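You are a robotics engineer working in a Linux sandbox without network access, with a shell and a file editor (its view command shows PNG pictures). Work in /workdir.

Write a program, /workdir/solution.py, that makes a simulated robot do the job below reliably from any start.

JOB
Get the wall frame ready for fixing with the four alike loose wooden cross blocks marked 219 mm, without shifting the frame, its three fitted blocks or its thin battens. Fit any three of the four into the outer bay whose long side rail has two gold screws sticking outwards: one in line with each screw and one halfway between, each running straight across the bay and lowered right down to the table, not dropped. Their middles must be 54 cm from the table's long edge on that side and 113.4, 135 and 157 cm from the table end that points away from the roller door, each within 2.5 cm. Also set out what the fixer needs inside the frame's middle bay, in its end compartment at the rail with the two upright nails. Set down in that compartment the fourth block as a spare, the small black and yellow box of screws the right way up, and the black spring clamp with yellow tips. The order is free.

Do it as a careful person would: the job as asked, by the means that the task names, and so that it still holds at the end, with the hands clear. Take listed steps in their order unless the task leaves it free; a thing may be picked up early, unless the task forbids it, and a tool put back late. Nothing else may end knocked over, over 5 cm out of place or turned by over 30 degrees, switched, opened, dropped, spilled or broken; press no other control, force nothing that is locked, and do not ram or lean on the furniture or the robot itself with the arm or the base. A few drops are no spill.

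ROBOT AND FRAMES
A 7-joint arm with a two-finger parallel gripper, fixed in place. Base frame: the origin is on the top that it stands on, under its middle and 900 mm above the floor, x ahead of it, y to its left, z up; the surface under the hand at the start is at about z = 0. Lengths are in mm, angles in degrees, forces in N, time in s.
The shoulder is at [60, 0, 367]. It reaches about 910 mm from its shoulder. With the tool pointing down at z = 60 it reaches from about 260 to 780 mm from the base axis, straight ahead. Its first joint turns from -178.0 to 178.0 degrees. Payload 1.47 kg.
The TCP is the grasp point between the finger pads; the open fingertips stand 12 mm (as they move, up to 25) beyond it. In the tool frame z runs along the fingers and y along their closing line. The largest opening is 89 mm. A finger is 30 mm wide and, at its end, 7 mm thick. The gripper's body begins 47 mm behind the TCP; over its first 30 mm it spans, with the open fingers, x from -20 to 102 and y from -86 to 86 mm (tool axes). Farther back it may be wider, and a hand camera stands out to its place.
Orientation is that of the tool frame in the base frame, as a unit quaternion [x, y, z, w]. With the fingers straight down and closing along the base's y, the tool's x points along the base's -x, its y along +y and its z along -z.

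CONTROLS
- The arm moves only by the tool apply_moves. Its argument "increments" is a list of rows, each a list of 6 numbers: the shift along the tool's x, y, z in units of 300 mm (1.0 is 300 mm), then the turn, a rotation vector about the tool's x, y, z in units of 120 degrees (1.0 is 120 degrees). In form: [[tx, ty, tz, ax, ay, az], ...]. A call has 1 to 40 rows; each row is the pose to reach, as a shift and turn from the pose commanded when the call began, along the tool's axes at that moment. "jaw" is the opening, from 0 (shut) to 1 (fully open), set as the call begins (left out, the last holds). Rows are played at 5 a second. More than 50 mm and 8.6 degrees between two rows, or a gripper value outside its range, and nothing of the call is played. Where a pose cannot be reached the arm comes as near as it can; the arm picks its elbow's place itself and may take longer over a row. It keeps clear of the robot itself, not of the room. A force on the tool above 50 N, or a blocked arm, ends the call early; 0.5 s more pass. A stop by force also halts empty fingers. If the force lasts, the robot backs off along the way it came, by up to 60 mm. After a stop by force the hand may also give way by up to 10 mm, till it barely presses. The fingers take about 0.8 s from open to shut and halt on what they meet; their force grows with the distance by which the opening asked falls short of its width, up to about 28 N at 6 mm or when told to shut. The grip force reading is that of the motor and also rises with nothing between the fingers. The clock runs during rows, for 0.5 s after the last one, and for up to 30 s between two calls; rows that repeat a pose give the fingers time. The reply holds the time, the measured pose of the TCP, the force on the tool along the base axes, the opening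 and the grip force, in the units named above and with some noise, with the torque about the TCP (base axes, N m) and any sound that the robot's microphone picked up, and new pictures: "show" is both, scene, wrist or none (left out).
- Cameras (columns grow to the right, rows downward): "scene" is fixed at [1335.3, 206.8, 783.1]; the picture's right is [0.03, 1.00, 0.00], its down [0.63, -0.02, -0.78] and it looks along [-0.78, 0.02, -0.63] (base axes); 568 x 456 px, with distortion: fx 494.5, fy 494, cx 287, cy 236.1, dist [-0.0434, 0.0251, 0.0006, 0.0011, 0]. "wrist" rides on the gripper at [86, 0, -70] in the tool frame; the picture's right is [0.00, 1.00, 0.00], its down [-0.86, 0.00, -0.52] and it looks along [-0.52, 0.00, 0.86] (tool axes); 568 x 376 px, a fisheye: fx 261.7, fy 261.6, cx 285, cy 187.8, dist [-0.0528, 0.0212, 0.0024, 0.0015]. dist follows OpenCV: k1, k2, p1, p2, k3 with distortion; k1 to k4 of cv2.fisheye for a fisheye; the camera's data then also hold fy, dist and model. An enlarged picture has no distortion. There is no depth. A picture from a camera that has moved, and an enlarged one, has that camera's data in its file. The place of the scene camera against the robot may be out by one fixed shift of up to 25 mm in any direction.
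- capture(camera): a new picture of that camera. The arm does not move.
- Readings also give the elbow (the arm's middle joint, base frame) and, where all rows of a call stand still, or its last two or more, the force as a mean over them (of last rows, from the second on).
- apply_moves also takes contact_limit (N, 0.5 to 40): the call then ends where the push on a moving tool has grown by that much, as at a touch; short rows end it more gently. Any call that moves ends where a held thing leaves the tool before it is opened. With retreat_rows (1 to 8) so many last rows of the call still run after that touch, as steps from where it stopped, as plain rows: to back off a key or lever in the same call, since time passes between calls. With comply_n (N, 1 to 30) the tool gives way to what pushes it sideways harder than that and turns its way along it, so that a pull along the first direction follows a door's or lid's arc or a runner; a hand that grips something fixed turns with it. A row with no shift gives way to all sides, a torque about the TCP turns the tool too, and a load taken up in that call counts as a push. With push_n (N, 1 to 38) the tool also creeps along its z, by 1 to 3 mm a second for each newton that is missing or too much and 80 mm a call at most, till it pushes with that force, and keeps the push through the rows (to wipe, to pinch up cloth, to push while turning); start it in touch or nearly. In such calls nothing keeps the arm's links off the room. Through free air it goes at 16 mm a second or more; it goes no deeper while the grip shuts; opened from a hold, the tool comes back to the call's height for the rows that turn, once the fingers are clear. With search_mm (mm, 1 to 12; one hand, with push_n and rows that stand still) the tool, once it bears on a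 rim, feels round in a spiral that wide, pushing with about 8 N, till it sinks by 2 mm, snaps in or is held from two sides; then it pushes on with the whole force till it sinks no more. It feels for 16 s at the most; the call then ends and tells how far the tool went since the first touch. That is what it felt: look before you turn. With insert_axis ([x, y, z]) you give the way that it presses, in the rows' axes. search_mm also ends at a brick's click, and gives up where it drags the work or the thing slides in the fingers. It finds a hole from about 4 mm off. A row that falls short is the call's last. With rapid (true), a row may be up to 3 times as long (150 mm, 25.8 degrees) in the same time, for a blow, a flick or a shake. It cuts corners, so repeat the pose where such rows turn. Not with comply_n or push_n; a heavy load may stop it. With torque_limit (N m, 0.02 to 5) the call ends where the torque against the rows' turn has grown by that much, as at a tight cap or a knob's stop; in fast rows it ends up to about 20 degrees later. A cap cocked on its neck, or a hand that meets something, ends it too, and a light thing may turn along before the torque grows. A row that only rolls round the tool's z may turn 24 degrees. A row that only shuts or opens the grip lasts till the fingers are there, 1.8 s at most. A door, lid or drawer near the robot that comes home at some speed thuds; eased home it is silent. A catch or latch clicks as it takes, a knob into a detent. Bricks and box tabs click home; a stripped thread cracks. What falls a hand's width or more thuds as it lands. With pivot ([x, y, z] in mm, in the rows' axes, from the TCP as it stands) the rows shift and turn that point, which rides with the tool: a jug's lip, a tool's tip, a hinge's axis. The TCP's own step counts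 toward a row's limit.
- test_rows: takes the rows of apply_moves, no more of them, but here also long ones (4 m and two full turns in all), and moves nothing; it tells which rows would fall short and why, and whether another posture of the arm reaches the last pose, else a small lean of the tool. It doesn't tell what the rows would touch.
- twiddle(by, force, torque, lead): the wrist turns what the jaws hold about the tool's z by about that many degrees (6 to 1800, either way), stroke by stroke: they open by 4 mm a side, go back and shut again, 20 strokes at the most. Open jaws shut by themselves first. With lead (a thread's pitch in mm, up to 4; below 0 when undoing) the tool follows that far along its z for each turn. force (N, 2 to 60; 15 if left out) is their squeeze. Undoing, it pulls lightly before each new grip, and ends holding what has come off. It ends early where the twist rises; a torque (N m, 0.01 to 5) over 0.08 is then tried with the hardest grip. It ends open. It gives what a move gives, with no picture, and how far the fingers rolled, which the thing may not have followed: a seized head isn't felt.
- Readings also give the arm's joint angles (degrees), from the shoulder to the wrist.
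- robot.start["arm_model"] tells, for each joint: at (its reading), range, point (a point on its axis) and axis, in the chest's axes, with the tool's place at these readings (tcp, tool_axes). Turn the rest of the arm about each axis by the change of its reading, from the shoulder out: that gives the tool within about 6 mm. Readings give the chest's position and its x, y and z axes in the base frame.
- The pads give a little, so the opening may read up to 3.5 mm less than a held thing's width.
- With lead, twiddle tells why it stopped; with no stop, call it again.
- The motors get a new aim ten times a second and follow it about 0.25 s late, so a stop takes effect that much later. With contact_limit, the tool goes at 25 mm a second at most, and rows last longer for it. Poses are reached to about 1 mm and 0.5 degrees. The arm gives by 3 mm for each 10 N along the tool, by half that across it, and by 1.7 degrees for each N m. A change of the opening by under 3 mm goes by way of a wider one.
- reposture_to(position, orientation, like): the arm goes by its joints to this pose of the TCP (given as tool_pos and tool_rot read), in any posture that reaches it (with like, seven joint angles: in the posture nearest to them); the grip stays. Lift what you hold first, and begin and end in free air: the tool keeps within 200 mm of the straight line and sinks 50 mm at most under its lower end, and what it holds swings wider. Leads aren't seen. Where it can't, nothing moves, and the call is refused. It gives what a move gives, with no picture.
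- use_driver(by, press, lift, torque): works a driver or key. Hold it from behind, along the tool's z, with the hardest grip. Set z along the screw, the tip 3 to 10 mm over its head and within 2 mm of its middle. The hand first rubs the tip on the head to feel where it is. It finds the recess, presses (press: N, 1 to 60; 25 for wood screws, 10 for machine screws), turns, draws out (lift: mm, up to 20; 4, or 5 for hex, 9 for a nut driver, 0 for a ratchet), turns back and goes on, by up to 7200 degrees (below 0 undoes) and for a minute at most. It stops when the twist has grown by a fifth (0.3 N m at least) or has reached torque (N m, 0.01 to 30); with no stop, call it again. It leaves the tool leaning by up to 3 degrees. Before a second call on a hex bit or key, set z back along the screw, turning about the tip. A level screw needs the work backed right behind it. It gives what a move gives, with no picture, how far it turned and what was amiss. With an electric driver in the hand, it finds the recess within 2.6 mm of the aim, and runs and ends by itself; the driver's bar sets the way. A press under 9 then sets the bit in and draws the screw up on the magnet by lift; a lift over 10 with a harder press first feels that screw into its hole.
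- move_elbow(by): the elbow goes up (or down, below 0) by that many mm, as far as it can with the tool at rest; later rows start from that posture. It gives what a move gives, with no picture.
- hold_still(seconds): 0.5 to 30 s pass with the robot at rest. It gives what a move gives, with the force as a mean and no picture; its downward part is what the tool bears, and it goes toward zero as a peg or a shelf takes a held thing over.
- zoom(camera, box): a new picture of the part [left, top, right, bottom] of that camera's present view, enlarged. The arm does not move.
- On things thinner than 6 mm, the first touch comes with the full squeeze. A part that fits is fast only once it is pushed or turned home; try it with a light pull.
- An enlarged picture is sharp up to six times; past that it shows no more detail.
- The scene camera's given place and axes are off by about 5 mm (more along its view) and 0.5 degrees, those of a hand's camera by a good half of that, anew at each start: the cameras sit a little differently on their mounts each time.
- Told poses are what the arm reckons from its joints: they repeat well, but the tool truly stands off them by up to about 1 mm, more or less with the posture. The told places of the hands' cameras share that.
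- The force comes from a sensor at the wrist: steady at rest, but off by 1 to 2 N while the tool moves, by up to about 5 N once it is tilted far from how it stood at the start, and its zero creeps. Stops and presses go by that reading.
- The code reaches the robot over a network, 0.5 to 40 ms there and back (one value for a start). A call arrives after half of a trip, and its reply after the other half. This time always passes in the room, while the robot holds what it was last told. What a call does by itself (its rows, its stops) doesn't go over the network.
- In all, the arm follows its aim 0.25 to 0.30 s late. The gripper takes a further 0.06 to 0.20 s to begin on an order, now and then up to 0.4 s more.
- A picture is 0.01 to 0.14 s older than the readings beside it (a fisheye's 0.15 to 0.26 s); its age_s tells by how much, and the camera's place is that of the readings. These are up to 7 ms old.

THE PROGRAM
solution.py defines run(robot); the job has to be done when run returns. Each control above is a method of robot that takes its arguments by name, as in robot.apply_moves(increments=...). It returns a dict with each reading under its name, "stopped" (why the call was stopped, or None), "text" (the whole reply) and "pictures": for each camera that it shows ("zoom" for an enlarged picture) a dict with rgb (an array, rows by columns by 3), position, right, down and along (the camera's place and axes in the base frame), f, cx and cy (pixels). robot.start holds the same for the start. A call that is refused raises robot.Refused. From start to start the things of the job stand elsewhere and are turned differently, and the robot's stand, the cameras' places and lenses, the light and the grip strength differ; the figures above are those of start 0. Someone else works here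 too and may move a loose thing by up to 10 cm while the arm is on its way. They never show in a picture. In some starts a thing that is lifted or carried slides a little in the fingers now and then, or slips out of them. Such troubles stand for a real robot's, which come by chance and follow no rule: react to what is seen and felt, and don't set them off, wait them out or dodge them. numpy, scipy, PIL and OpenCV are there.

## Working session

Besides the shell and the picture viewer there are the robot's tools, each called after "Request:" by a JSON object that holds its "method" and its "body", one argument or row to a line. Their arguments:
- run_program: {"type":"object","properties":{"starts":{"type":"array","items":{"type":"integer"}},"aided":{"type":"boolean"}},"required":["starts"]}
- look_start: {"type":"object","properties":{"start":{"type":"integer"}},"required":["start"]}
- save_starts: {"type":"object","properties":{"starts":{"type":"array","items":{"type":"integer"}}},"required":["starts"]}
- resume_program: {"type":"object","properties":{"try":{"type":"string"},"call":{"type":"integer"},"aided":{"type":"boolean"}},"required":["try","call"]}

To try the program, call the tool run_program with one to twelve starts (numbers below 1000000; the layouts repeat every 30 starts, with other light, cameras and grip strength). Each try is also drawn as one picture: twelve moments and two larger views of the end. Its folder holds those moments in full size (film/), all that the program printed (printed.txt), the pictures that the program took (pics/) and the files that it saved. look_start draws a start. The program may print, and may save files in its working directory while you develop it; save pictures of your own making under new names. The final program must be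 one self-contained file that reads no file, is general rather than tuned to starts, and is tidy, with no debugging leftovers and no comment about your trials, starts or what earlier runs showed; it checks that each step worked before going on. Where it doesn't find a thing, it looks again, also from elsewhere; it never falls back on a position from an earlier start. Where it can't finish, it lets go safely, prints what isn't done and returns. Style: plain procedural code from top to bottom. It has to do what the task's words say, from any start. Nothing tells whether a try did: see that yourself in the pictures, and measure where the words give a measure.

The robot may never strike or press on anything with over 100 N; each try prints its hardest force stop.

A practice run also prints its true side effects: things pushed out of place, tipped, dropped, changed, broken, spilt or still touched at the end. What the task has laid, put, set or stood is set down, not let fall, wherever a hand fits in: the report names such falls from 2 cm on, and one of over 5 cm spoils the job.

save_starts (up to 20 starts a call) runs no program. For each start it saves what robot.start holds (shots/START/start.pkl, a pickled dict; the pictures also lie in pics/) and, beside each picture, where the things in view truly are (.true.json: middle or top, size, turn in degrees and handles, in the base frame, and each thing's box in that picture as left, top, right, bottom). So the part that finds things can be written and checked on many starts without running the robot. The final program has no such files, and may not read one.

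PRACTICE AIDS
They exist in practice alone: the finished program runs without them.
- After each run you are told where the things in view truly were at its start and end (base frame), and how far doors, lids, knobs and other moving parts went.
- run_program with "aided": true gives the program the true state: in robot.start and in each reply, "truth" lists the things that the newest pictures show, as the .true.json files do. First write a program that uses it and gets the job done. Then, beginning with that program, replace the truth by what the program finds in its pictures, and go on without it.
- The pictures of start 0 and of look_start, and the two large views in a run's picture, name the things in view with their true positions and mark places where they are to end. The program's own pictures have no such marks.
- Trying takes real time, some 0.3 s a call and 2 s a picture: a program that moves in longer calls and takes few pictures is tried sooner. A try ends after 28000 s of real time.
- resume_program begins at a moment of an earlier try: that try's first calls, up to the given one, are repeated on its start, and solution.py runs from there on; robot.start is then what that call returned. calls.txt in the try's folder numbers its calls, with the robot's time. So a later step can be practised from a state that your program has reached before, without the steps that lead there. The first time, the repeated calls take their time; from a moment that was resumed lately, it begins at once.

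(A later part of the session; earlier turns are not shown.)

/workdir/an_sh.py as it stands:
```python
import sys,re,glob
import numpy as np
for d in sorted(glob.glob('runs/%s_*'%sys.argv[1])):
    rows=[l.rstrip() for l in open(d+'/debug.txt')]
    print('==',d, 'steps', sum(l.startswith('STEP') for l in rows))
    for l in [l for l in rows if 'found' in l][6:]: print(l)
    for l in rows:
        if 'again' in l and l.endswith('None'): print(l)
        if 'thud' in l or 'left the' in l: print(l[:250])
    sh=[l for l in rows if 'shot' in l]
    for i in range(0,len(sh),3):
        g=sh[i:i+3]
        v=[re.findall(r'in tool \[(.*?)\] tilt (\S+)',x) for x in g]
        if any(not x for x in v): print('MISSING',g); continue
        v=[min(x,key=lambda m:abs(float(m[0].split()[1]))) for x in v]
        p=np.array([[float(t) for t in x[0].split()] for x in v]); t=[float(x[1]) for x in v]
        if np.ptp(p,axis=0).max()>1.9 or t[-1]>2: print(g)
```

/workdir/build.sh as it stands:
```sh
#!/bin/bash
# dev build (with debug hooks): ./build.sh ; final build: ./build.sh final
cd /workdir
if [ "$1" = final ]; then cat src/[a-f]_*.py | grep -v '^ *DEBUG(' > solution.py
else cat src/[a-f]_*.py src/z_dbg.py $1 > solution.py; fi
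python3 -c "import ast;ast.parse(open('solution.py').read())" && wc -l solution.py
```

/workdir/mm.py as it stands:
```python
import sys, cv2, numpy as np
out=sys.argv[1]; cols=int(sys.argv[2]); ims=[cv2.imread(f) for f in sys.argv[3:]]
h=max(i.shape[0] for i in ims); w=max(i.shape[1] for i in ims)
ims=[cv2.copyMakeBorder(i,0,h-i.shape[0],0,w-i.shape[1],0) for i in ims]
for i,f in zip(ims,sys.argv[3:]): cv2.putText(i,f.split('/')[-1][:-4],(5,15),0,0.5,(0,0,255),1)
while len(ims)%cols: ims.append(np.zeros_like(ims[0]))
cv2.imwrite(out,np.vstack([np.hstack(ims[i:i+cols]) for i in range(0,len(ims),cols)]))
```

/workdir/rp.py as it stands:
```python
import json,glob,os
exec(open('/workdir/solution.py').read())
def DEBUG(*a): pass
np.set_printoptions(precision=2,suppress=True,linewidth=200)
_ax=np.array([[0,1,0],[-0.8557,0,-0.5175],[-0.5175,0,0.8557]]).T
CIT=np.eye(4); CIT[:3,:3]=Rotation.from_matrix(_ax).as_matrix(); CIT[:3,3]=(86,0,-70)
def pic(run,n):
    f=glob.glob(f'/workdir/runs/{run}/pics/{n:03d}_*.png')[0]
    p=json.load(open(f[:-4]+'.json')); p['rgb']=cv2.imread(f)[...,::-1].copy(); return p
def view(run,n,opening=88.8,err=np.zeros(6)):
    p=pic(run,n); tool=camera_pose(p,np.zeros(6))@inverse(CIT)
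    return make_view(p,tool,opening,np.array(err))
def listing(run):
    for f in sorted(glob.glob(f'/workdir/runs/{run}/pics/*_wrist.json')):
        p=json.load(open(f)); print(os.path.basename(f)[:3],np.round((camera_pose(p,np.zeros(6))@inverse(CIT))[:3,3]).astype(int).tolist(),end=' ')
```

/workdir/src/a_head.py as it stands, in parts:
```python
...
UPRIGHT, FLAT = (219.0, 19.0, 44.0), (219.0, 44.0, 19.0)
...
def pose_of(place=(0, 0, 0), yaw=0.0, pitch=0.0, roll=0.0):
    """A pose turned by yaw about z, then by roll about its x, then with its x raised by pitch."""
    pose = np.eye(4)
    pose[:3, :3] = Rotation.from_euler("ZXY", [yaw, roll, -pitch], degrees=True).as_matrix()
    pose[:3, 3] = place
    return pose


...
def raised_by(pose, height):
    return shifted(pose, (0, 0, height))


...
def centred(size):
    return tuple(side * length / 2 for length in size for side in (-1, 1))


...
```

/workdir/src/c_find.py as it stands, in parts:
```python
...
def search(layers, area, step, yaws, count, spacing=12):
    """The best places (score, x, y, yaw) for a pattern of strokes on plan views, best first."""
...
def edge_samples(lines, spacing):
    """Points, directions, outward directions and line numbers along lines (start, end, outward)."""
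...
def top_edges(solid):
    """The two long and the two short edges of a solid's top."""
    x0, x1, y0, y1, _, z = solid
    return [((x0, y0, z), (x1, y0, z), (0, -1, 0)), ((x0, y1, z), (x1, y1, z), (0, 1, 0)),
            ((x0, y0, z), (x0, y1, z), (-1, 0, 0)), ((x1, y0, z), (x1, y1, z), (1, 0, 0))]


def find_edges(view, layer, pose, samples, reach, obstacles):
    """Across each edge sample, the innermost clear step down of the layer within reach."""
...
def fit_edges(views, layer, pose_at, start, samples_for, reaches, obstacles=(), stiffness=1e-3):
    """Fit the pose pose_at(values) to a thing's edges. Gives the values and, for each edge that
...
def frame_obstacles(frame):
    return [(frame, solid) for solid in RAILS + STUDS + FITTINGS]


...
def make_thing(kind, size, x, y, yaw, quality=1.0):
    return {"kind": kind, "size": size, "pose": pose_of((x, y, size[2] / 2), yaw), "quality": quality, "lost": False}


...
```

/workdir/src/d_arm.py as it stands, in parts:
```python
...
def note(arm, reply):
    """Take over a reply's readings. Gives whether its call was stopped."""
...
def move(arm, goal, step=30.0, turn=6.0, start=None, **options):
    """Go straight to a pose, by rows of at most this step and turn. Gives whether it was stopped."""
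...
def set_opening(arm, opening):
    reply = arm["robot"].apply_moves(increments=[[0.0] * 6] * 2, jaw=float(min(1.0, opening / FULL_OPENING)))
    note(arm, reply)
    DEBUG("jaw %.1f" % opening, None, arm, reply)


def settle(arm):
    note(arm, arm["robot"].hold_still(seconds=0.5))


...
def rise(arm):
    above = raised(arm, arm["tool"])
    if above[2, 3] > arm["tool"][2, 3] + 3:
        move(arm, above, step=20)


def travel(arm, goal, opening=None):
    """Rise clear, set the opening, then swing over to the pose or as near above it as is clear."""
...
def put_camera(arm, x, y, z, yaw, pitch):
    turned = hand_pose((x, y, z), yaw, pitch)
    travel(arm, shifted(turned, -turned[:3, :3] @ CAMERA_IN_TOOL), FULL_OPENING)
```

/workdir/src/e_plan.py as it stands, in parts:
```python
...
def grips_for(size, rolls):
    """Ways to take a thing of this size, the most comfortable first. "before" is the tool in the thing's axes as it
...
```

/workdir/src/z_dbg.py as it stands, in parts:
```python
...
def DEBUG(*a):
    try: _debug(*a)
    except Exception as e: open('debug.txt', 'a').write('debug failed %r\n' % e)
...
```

```bash
cd /workdir && P=runs/012_start5001/pics; python3 mm.py v/a.png 2 $P/124_wrist.png $P/126_wrist.png $P/305_wrist.png $P/308_wrist.png; cat > t_x.py <<'EOF'
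exec(open('rp.py').read())
err=[ 2.35,3.81,-0.82,0.04,0.15,0.18]
frame=pose_of((315.38,177.94,0))
for n,(x,y,yaw) in ((126,(425.5,441.1,33.1)),(308,(706.2,-181.5,2.3)),(386,(706.2,-181.5,2.3))):
    v=view('012_start5001',n,34.6,err)
    lines=top_edges(centred(UPRIGHT)); samples=edge_samples(lines,12)
    pose_at=lambda q: pose_of((q[0],q[1],22),q[2])
    print(fit_edges([v],'light',pose_at,[x,y,yaw],lambda *_:samples,(7,3,1.5),frame_obstacles(frame)))
    e=find_edges(v,'light',pose_at([x,y,yaw]),samples,3,[])
    print(e['numbers'],e['clear'].astype(int), e['points'][:,0].round())
EOF
python3 t_x.py
```

```text
(array([425.64, 440.89,  33.13]), {np.int64(0): np.float64(1.0), np.int64(1): np.float64(1.0)})
[0 0 0 0 0 0 0 0 0 0 0 0 0 0 0 0 0 0 1 1 1 1 1 1 1 1 1 1 1 1 1 1 1 1 1 1] [1 1 1 1 1 1 1 1 1 1 1 1 1 1 1 1 1 1 1 1 1 1 1 1 1 1 1 1 1 1 1 1 1 1 1 1] [-98. -86. -75. -63. -52. -40. -29. -17.  -6.   6.  17.  29.  40.  52.  63.  75.  86.  98. -98. -86. -75. -63. -52. -40. -29. -17.  -6.   6.  17.  29.  40.  52.  63.  75.  86.  98.]
(array([ 706.21, -181.65,    2.3 ]), {np.int64(0): np.float64(1.0), np.int64(1): np.float64(1.0)})
[0 0 0 0 0 0 0 0 0 0 0 0 0 0 0 0 0 0 1 1 1 1 1 1 1 1 1 1 1 1 1 1 1 1 1 1] [1 1 1 1 1 1 1 1 1 1 1 1 1 1 1 1 1 1 1 1 1 1 1 1 1 1 1 1 1 1 1 1 1 1 1 1] [-98. -86. -75. -63. -52. -40. -29. -17.  -6.   6.  17.  29.  40.  52.  63.  75.  86.  98. -98. -86. -75. -63. -52. -40. -29. -17.  -6.   6.  17.  29.  40.  52.  63.  75.  86.  98.]
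(array([ 706.21, -181.63,    2.36]), {np.int64(0): np.float64(1.0), np.int64(1): np.float64(1.0)})
[0 0 0 0 0 0 0 0 0 0 0 0 0 0 0 0 0 0 1 1 1 1 1 1 1 1 1 1 1 1 1 1 1 1 1 1] [1 1 1 1 1 1 1 1 1 1 1 1 1 1 1 1 1 1 1 1 1 1 1 1 1 1 1 1 1 1 1 1 1 1 1 1] [-98. -86. -75. -63. -52. -40. -29. -17.  -6.   6.  17.  29.  40.  52.  63.  75.  86.  98. -98. -86. -75. -63. -52. -40. -29. -17.  -6.   6.  17.  29.  40.  52.  63.  75.  86.  98.]
```

View /workdir/v/a.png

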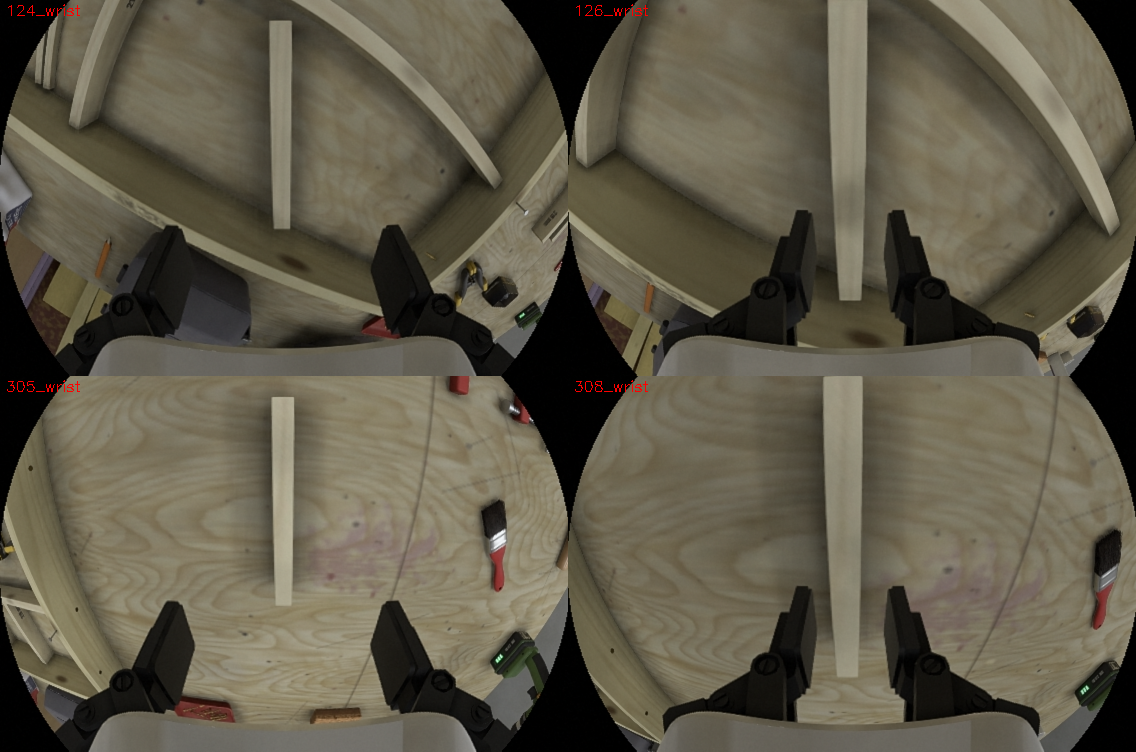

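```bash
cd /workdir && cat > an_sh2.py <<'EOF'
import sys,re,glob
import numpy as np
out=[]
for d in sorted(glob.glob('runs/01[012]_*')):
    rows=[l.rstrip() for l in open(d+'/debug.txt')]
    idx=[i for i,l in enumerate(rows) if 'shot' in l]
    for k in range(0,len(idx),3):
        g=[rows[i] for i in idx[k:k+3]]
        v=[re.findall(r'(\w+) in tool \[(.*?)\] tilt (\S+)',x) for x in g]
        if any(not x for x in v): print('MISSING',d,g); continue
        v=[min(x,key=lambda m:abs(float(m[1].split()[1]))) for x in v]
        p=np.array([[float(t) for t in x[1].split()] for x in v])
        w=[float(re.search(r' w([\d.]+) f(\d+)',rows[i-1]).group(1)) for i in idx[k:k+3]]
        f=[float(re.search(r' w([\d.]+) f(\d+)',rows[i-1]).group(2)) for i in idx[k:k+3]]
        out.append((np.ptp(p,axis=0).max(),d[5:],v[0][0],(p[2]-p[0]).round(1),v[2][2],w,f))
out.sort(key=lambda r:-r[0])
for r in out[:8]: print(r)
print(len(out), sorted(set(int(r[6][2]) for r in out)))
print(sorted(out,key=lambda r:-np.ptp(r[5]))[:4])
EOF
python3 an_sh2.py; cat runs/012_start5001/calls.txt | sed -n 30,50p | cut -c1-220; ls runs/012_start5001
```

```text
(np.float64(1.8999999999999995), '012_start6022', 'box', array([-1.9, -0.7,  0. ]), '0', [72.0, 72.0, 72.0], [28.0, 28.0, 28.0])
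(np.float64(1.7000000000000028), '010_start6', 'spr', array([-1. , -1.7, -0.5]), '1', [58.8, 58.8, 58.8], [27.0, 28.0, 28.0])
(np.float64(1.6), '010_start2', '219', array([ 1.6, -0.1,  0.5]), '0', [18.9, 18.9, 18.9], [28.0, 28.0, 28.0])
(np.float64(1.5999999999999996), '011_start9', 'box', array([-1.6, -0.1, -0.7]), '0', [72.0, 72.0, 72.0], [28.0, 27.0, 28.0])
(np.float64(1.4), '011_start16', 'box', array([-1.4,  1. ,  0.5]), '0', [72.0, 72.0, 72.0], [28.0, 28.0, 28.0])
(np.float64(1.3000000000000007), '011_start16', 'spr', array([ 0.3, -1.3,  0.3]), '1', [58.4, 58.4, 58.4], [28.0, 28.0, 28.0])
(np.float64(1.3), '010_start4', '219', array([0.7, 1.3, 0.1]), '0', [18.9, 18.9, 18.9], [24.0, 24.0, 24.0])
(np.float64(1.2999999999999998), '011_start12', '219', array([-1.3, -1.1, -0.4]), '1', [18.8, 18.8, 18.8], [29.0, 28.0, 28.0])
168 [20, 21, 22, 23, 24, 25, 26, 27, 28, 29]
[(np.float64(0.6999999999999957), '012_start5001', '219', array([-0.5, -0.3, -0.2]), '0', [19.4, 19.4, 18.6], [25.0, 25.0, 25.0]), (np.float64(0.6000000000000001), '012_start5001', '219', array([-0.3, -0.4,  0.1]), '0', [19.4, 19.4, 18.6], [25.0, 25.0, 25.0]), (np.float64(0.7999999999999972), '012_start12028', 'spr', array([ 0.8, -0.4,  0.3]), '1', [58.9, 58.3, 58.3], [28.0, 28.0, 27.0]), (np.float64(0.8), '012_start10016', '219', array([-0.5,  0.8,  0.6]), '0', [19.3, 18.8, 18.8], [28.0, 28.0, 28.0])]
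30 53.1 s apply_moves
31 54.1 s hold_still
32 54.1 s capture
33 56.7 s apply_moves
34 56.8 s capture
35 59.4 s reposture_to
36 60.4 s hold_still
37 60.5 s capture
38 67.6 s apply_moves
39 70.4 s apply_moves
40 71.8 s apply_moves
41 74.7 s apply_moves
42 76.7 s apply_moves
43 76.7 s capture
44 78.3 s reposture_to
45 79.3 s hold_still
46 79.3 s capture
47 81.5 s apply_moves
48 81.6 s capture
49 85.4 s apply_moves
50 86.8 s apply_moves
calls.txt
debug.txt
film
film.png
pics
printed.txt
solution.py
```

```bash
cd /workdir && grep -h -A7 -E "STEP bring (box|clamp)" runs/01[012]_*/debug.txt | grep -E "jaw 0.0" | grep -oE " w[0-9.]+" | sort | uniq -c | tr '\n' ' '
cat > x_piv.py <<'EOF'

def run(robot):
    arm = {"robot": robot, "mount_error": np.zeros(6), "load": np.zeros((0, 3))}
    note(arm, robot.start)
    put_camera(arm, 620, 0, 400, 0, 15)
    r = robot.capture(camera='wrist'); tr = r['truth']; tr = tr.get('things', []) if isinstance(tr, dict) else tr
    bl = [t for t in tr if t['name'][:3] == '219']
    t = min(bl, key=lambda t: abs(t['centre'][1] + 60)); print(t)
    thing = make_thing('block', UPRIGHT, *t['centre'][:2], 0)
    for overlap in (30, 17):
        grip = [g for g in grips_for(UPRIGHT, (0,)) if g['key'] == (0, overlap, 0, 0)][0]
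        goal = thing['pose'] @ grip['before']
        travel(arm, goal, 35)
        move(arm, goal, step=10, contact_limit=4); set_opening(arm, 0); settle(arm)
        move(arm, raised_by(goal, 60)); DEBUG('shot', arm)
        tilted = pose_of(goal[:3, 3], 0, 18) @ np.diag([1., -1, -1, 1])
        move(arm, raised_by(tilted, 60)); DEBUG('shot', arm)
        move(arm, raised_by(tilted, 7), step=10, contact_limit=4); DEBUG('shot', arm)
        for k in range(5):
            move(arm, raised_by(tilted, -5), step=2, contact_limit=4); DEBUG('shot', arm)
            if arm['tool'][2, 3] < goal[2, 3] + 3: break
        set_opening(arm, 35); DEBUG('shot', arm); rise(arm)
EOF
./build.sh x_piv.py
```

```text
      1  w57.5       1  w57.9       4  w58.0       4  w58.1       1  w58.3       4  w58.4       1  w58.5       1  w58.7       5  w58.8       3  w58.9       1  w59.2       1  w71.8       2  w71.9      18  w72.0       4  w72.1       2  w72.2       1  w72.5 1208 solution.py
```

Request:
{"method": "run_program", "body": {
  "starts": [23],
  "aided": true
}}

```text
start 23: the program ran to its end; ended at 60 s after 50 calls; force stops 0; side effects: none; picture: runs/013_start23/film.png
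truly, at the start (base frame, mm): 219 mm wooden cross block middle [702.0, 67.0, 22.0], turned 0.0 degrees; far pencil-marked block position top [426.0, 670.0, 0.0], turned 0.0 degrees; 219 mm wooden cross block middle [543.0, -64.0, 22.0], turned 0.0 degrees; middle pencil-marked block position top [426.0, 450.0, 0.0], turned 0.0 degrees; 219 mm wooden cross block middle [715.0, -111.0, 22.0], turned 0.0 degrees; near pencil-marked block position top [426.0, 230.0, 0.0], turned 0.0 degrees; 219 mm wooden cross block middle [739.0, -215.0, 22.0], turned 152.0 degrees; middle frame bay top [665.0, 360.0, 0.0], turned 0.0 degrees; box of short wood screws middle [432.0, -279.0, 26.0], turned -107.0 degrees; spring clamp middle [379.0, -42.0, 12.0], turned -105.0 degrees; left proud nail middle [546.0, 170.0, 105.0], slid to 0.0 (shut 0.0, open 22.0); misplaced screw middle [410.0, 185.0, 64.0], turned 90.0 degrees; wood screw middle [254.0, -32.0, 7.0], turned -70.0 degrees; wood screw middle [254.0, 17.0, 7.0], turned 101.0 degrees; wood screw middle [218.0, -32.0, 7.0], turned -56.0 degrees; wood screw middle [218.0, -11.0, 7.0], turned 135.0 degrees
truly, at the end (base frame, mm): 219 mm wooden cross block middle [702.0, 67.0, 22.0], turned 0.0 degrees; far pencil-marked block position top [426.0, 670.0, 0.0], turned 0.0 degrees; 219 mm wooden cross block middle [562.0, -63.0, 22.0], turned 0.0 degrees; middle pencil-marked block position top [426.0, 450.0, 0.0], turned 0.0 degrees; 219 mm wooden cross block middle [715.0, -111.0, 22.0], turned 0.0 degrees; near pencil-marked block position top [426.0, 230.0, 0.0], turned 0.0 degrees; 219 mm wooden cross block middle [739.0, -215.0, 22.0], turned 152.0 degrees; middle frame bay top [665.0, 360.0, 0.0], turned 0.0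 degrees; box of short wood screws middle [432.0, -279.0, 26.0], turned -107.0 degrees; spring clamp middle [379.0, -42.0, 12.0], turned -105.0 degrees; left proud nail middle [546.0, 170.0, 105.0], slid to 0.0 (shut 0.0, open 22.0); misplaced screw middle [410.0, 185.0, 64.0], turned 90.0 degrees; wood screw middle [254.0, -32.0, 7.0], turned -70.0 degrees; wood screw middle [254.0, 17.0, 7.0], turned 101.0 degrees; right proud nail middle [784.0, 170.0, 105.0], slid to 0.0 (shut 0.0, open 22.0); wood screw middle [218.0, -11.0, 7.0], turned 135.0 degrees
truly, parts that move: left proud nail slides from 0 (shut) to 22 (open) mm: 0 at the start, 0 to 0 on the way, 0 at the end; right proud nail slides from 0 (shut) to 22 (open) mm: 0 at the start, 0 to 0 on the way, 0 at the end
{'name': '219 mm wooden cross block', 'centre': [543.0, -64.0, 22.0], 'size': [219.0, 19.0, 44.0], 'yaw': 0.0, 'tilt': 0, 'foot_top_z': [0.0, 44.0]}
```

```bash
cd /workdir && cut -c1-190 runs/013_start23/debug.txt
```

```text
  travel t3.3 (555.0 0.2 309.9|0.1) err [-0.   0.2 -0.2] 0.17 F[ 0.1 -0.2 -0.4] T[0.03 0.   0.01] w88.8 f0  
  jaw 35.0 t5.9 (555.0 0.2 309.8|0.1)  F[ 0.1 -0.2 -0.3] T[0.03 0.   0.01] w35.1 f0  
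  travel t7.1 (543.1 -64.0 159.6|-0.0) err [ 0.1  0.  -0.2] 0.26 F[ 0.1  0.1 -0.2] T[-0.01  0.01  0.01] w35.1 f0  
  move t14.1 (543.3 -64.4 39.6|-0.0) err [ 0.3 -0.4  0.5] 0.32 F[ 0.   0.1 -0.2] T[-0.02  0.01  0.  ] w35.1 f0  
  jaw 0.0 t15.4 (543.4 -64.4 39.7|-0.0)  F[ 0.7 -0.1  0.9] T[-0.02  0.17  0.01] w18.9 f28  
  move t18.0 (542.5 -63.0 98.6|0.0) err [-0.5  1.  -0.5] 0.26 F[ 0.2 -0.1 -1. ] T[0.03 0.03 0.  ] w18.9 f28  
  shot 219 in tool [-0.5 -1.1 17.6] tilt 0 z [59.0, 103.0]
  move t19.8 (543.5 -64.4 99.0|0.1) err [ 0.5 -0.4 -0.1] 0.38 F[-0.1 -0.2 -1. ] T[0.02 0.   0.01] w18.9 f28  
  shot 219 in tool [-0.9 -0.3 17.6] tilt 17 z [29.0, 136.0]
  move t22.0 (543.2 -64.1 68.3|0.1) err [ 0.2 -0.1 22.2] 0.13 F[ 0.  -0.2 -1. ] T[0.03 0.   0.01] w18.9 f28 stopped in row 5: the force on the tool changed by as much as was aske 
  shot 219 in tool [ 0.5 -1.1 17.3] tilt 13 z [5.0, 99.0]
  move t23.9 (543.3 -64.6 61.4|0.2) err [ 0.3 -0.6 27.3] 0.26 F[ 0.1 -0.2 -0.9] T[0.03 0.03 0.01] w18.9 f28 stopped in row 7: the force on the tool changed by as much as was aske 
  shot 219 in tool [ 0.3 -0.7 17.4] tilt 12 z [1.0, 90.0]
  move t25.5 (543.5 -64.3 58.5|0.2) err [ 0.5 -0.3 24.4] 0.26 F[ 0.1 -0.2 -1.1] T[0.02 0.02 0.01] w18.9 f28 stopped in row 5: the force on the tool changed by as much as was aske 
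  shot 219 in tool [ 0.4 -1.4 16.4] tilt 10 z [2.0, 84.0]
  move t27.1 (544.0 -63.7 54.6|0.0) err [ 1.   0.3 20.5] 0.30 F[ 0.4  1.  -0.8] T[-0.09  0.04 -0.02] w18.9 f28 stopped in row 5: the force on the tool changed by as much as was aske 
  shot 219 in tool [ 1.  -0.7 16.7] tilt 8 z [2.0, 76.0]
  move t30.1 (542.5 -64.6 36.6|-0.1) err [-0.5 -0.6  2.5] 0.25 F[ 0.4 -0.3  0.6] T[0.01 0.06 0.02] w18.9 f28 stopped in row 12: the force on the tool changed by as much as was ask 
  shot 219 in tool [ 1.6 -0.6 15.9] tilt 0 z [0.0, 44.0]
  jaw 35.0 t31.5 (542.5 -64.6 36.5|-0.1)  F[-0.2 -0.3 -0.2] T[ 0.04 -0.02  0.02] w35.1 f0  
  shot 219 in tool [ 1.6 -0.6 15.8] tilt 0 z [0.0, 44.0]
  move t34.0 (542.2 -64.5 163.0|-0.1) err [-0.3  0.1 -0.6] 0.11 F[ 0.1 -0.1 -0.2] T[0.   0.01 0.  ] w35.1 f0  
  travel t35.4 (542.7 -63.7 159.2|0.1) err [-0.3  0.3 -0.6] 0.11 F[ 0.   0.1 -0.2] T[-0.02  0.    0.01] w35.1 f0  
  move t41.8 (542.8 -64.0 52.5|0.1) err [-0.2  0.   0.4] 0.11 F[-0.1 -0.1 -0.1] T[ 0.01 -0.02  0.01] w35.1 f0  
  jaw 0.0 t43.4 (542.9 -64.0 52.5|0.1)  F[ 0.1 -0.3  0.3] T[0.02 0.02 0.01] w19.2 f28  
  move t46.0 (543.4 -64.3 112.1|0.1) err [ 0.4 -0.3 -0. ] 0.11 F[ 0.1 -0.1 -1.1] T[0.01 0.02 0.01] w19.2 f28  
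  shot 219 in tool [ 6.6 -0.3 30.1] tilt 0 z [59.0, 104.0]
  move t47.9 (542.8 -64.2 112.7|-0.4) err [-0.2 -0.2  0.6] 0.52 F[ 0.  -0.3 -1.1] T[0.04 0.   0.01] w18.9 f28  
  shot 219 in tool [ 6.2 -0.4 30.1] tilt 18 z [31.0, 141.0]
  move t50.1 (543.0 -63.4 81.1|0.3) err [ 0.   0.6 22. ] 0.26 F[ 0.2  0.  -1. ] T[0.   0.03 0.  ] w18.9 f28 stopped in row 5: the force on the tool changed by as much as was aske 
  shot 219 in tool [ 5.9 -0.4 30.4] tilt 16 z [2.0, 106.0]
  move t51.7 (543.5 -63.9 77.0|0.1) err [ 0.5  0.1 29.9] 0.32 F[ 0.1 -0.1 -1.1] T[0.02 0.02 0.02] w18.9 f27 stopped in row 5: the force on the tool changed by as much as was aske 
  shot 219 in tool [ 5.3 -0.8 30.2] tilt 15 z [1.0, 99.0]
  move t53.0 (543.2 -63.6 75.3|0.1) err [ 0.2  0.4 28.2] 0.32 F[-0.2 -0.2 -1. ] T[ 0.03 -0.02  0.01] w18.9 f28 stopped in row 4: the force on the tool changed by as much as was aske 
  shot 219 in tool [ 5.5 -0.5 30.6] tilt 14 z [0.0, 96.0]
  move t54.2 (543.6 -63.5 74.8|0.2) err [ 0.6  0.5 27.7] 0.37 F[ 0.2 -0.2 -0.9] T[0.02 0.04 0.01] w18.9 f28 stopped in row 3: the force on the tool changed by as much as was aske 
  shot 219 in tool [ 5.5 -0.3 29.9] tilt 14 z [0.0, 95.0]
  move t55.4 (543.2 -63.6 73.5|-0.3) err [ 0.2  0.4 26.4] 0.31 F[ 0.1 -0.3 -1. ] T[0.04 0.02 0.02] w18.9 f28 stopped in row 3: the force on the tool changed by as much as was aske 
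  shot 219 in tool [ 5.7 -0.6 30.7] tilt 13 z [1.0, 92.0]
  move t56.8 (543.1 -64.2 70.8|-0.4) err [ 0.1 -0.2 23.7] 0.44 F[ 0.4 -0.2 -1.1] T[0.02 0.05 0.02] w18.9 f28 stopped in row 4: the force on the tool changed by as much as was aske 
  shot 219 in tool [ 4.8 -0.3 30.7] tilt 11 z [1.0, 86.0]
  jaw 35.0 t58.0 (542.9 -64.4 71.3|-0.5)  F[ 0.2 -0.1 -0.1] T[0.   0.02 0.  ] w35.1 f0  
  shot 219 in tool [ 3.  -1.4 52.8] tilt 0 z [0.0, 44.0]
  move t60.2 (542.9 -63.6 163.7|-0.5) err [0.  0.8 0.1] 0.00 F[ 0.   0.  -0.3] T[ 0.   -0.01  0.01] w35.1 f0  
```

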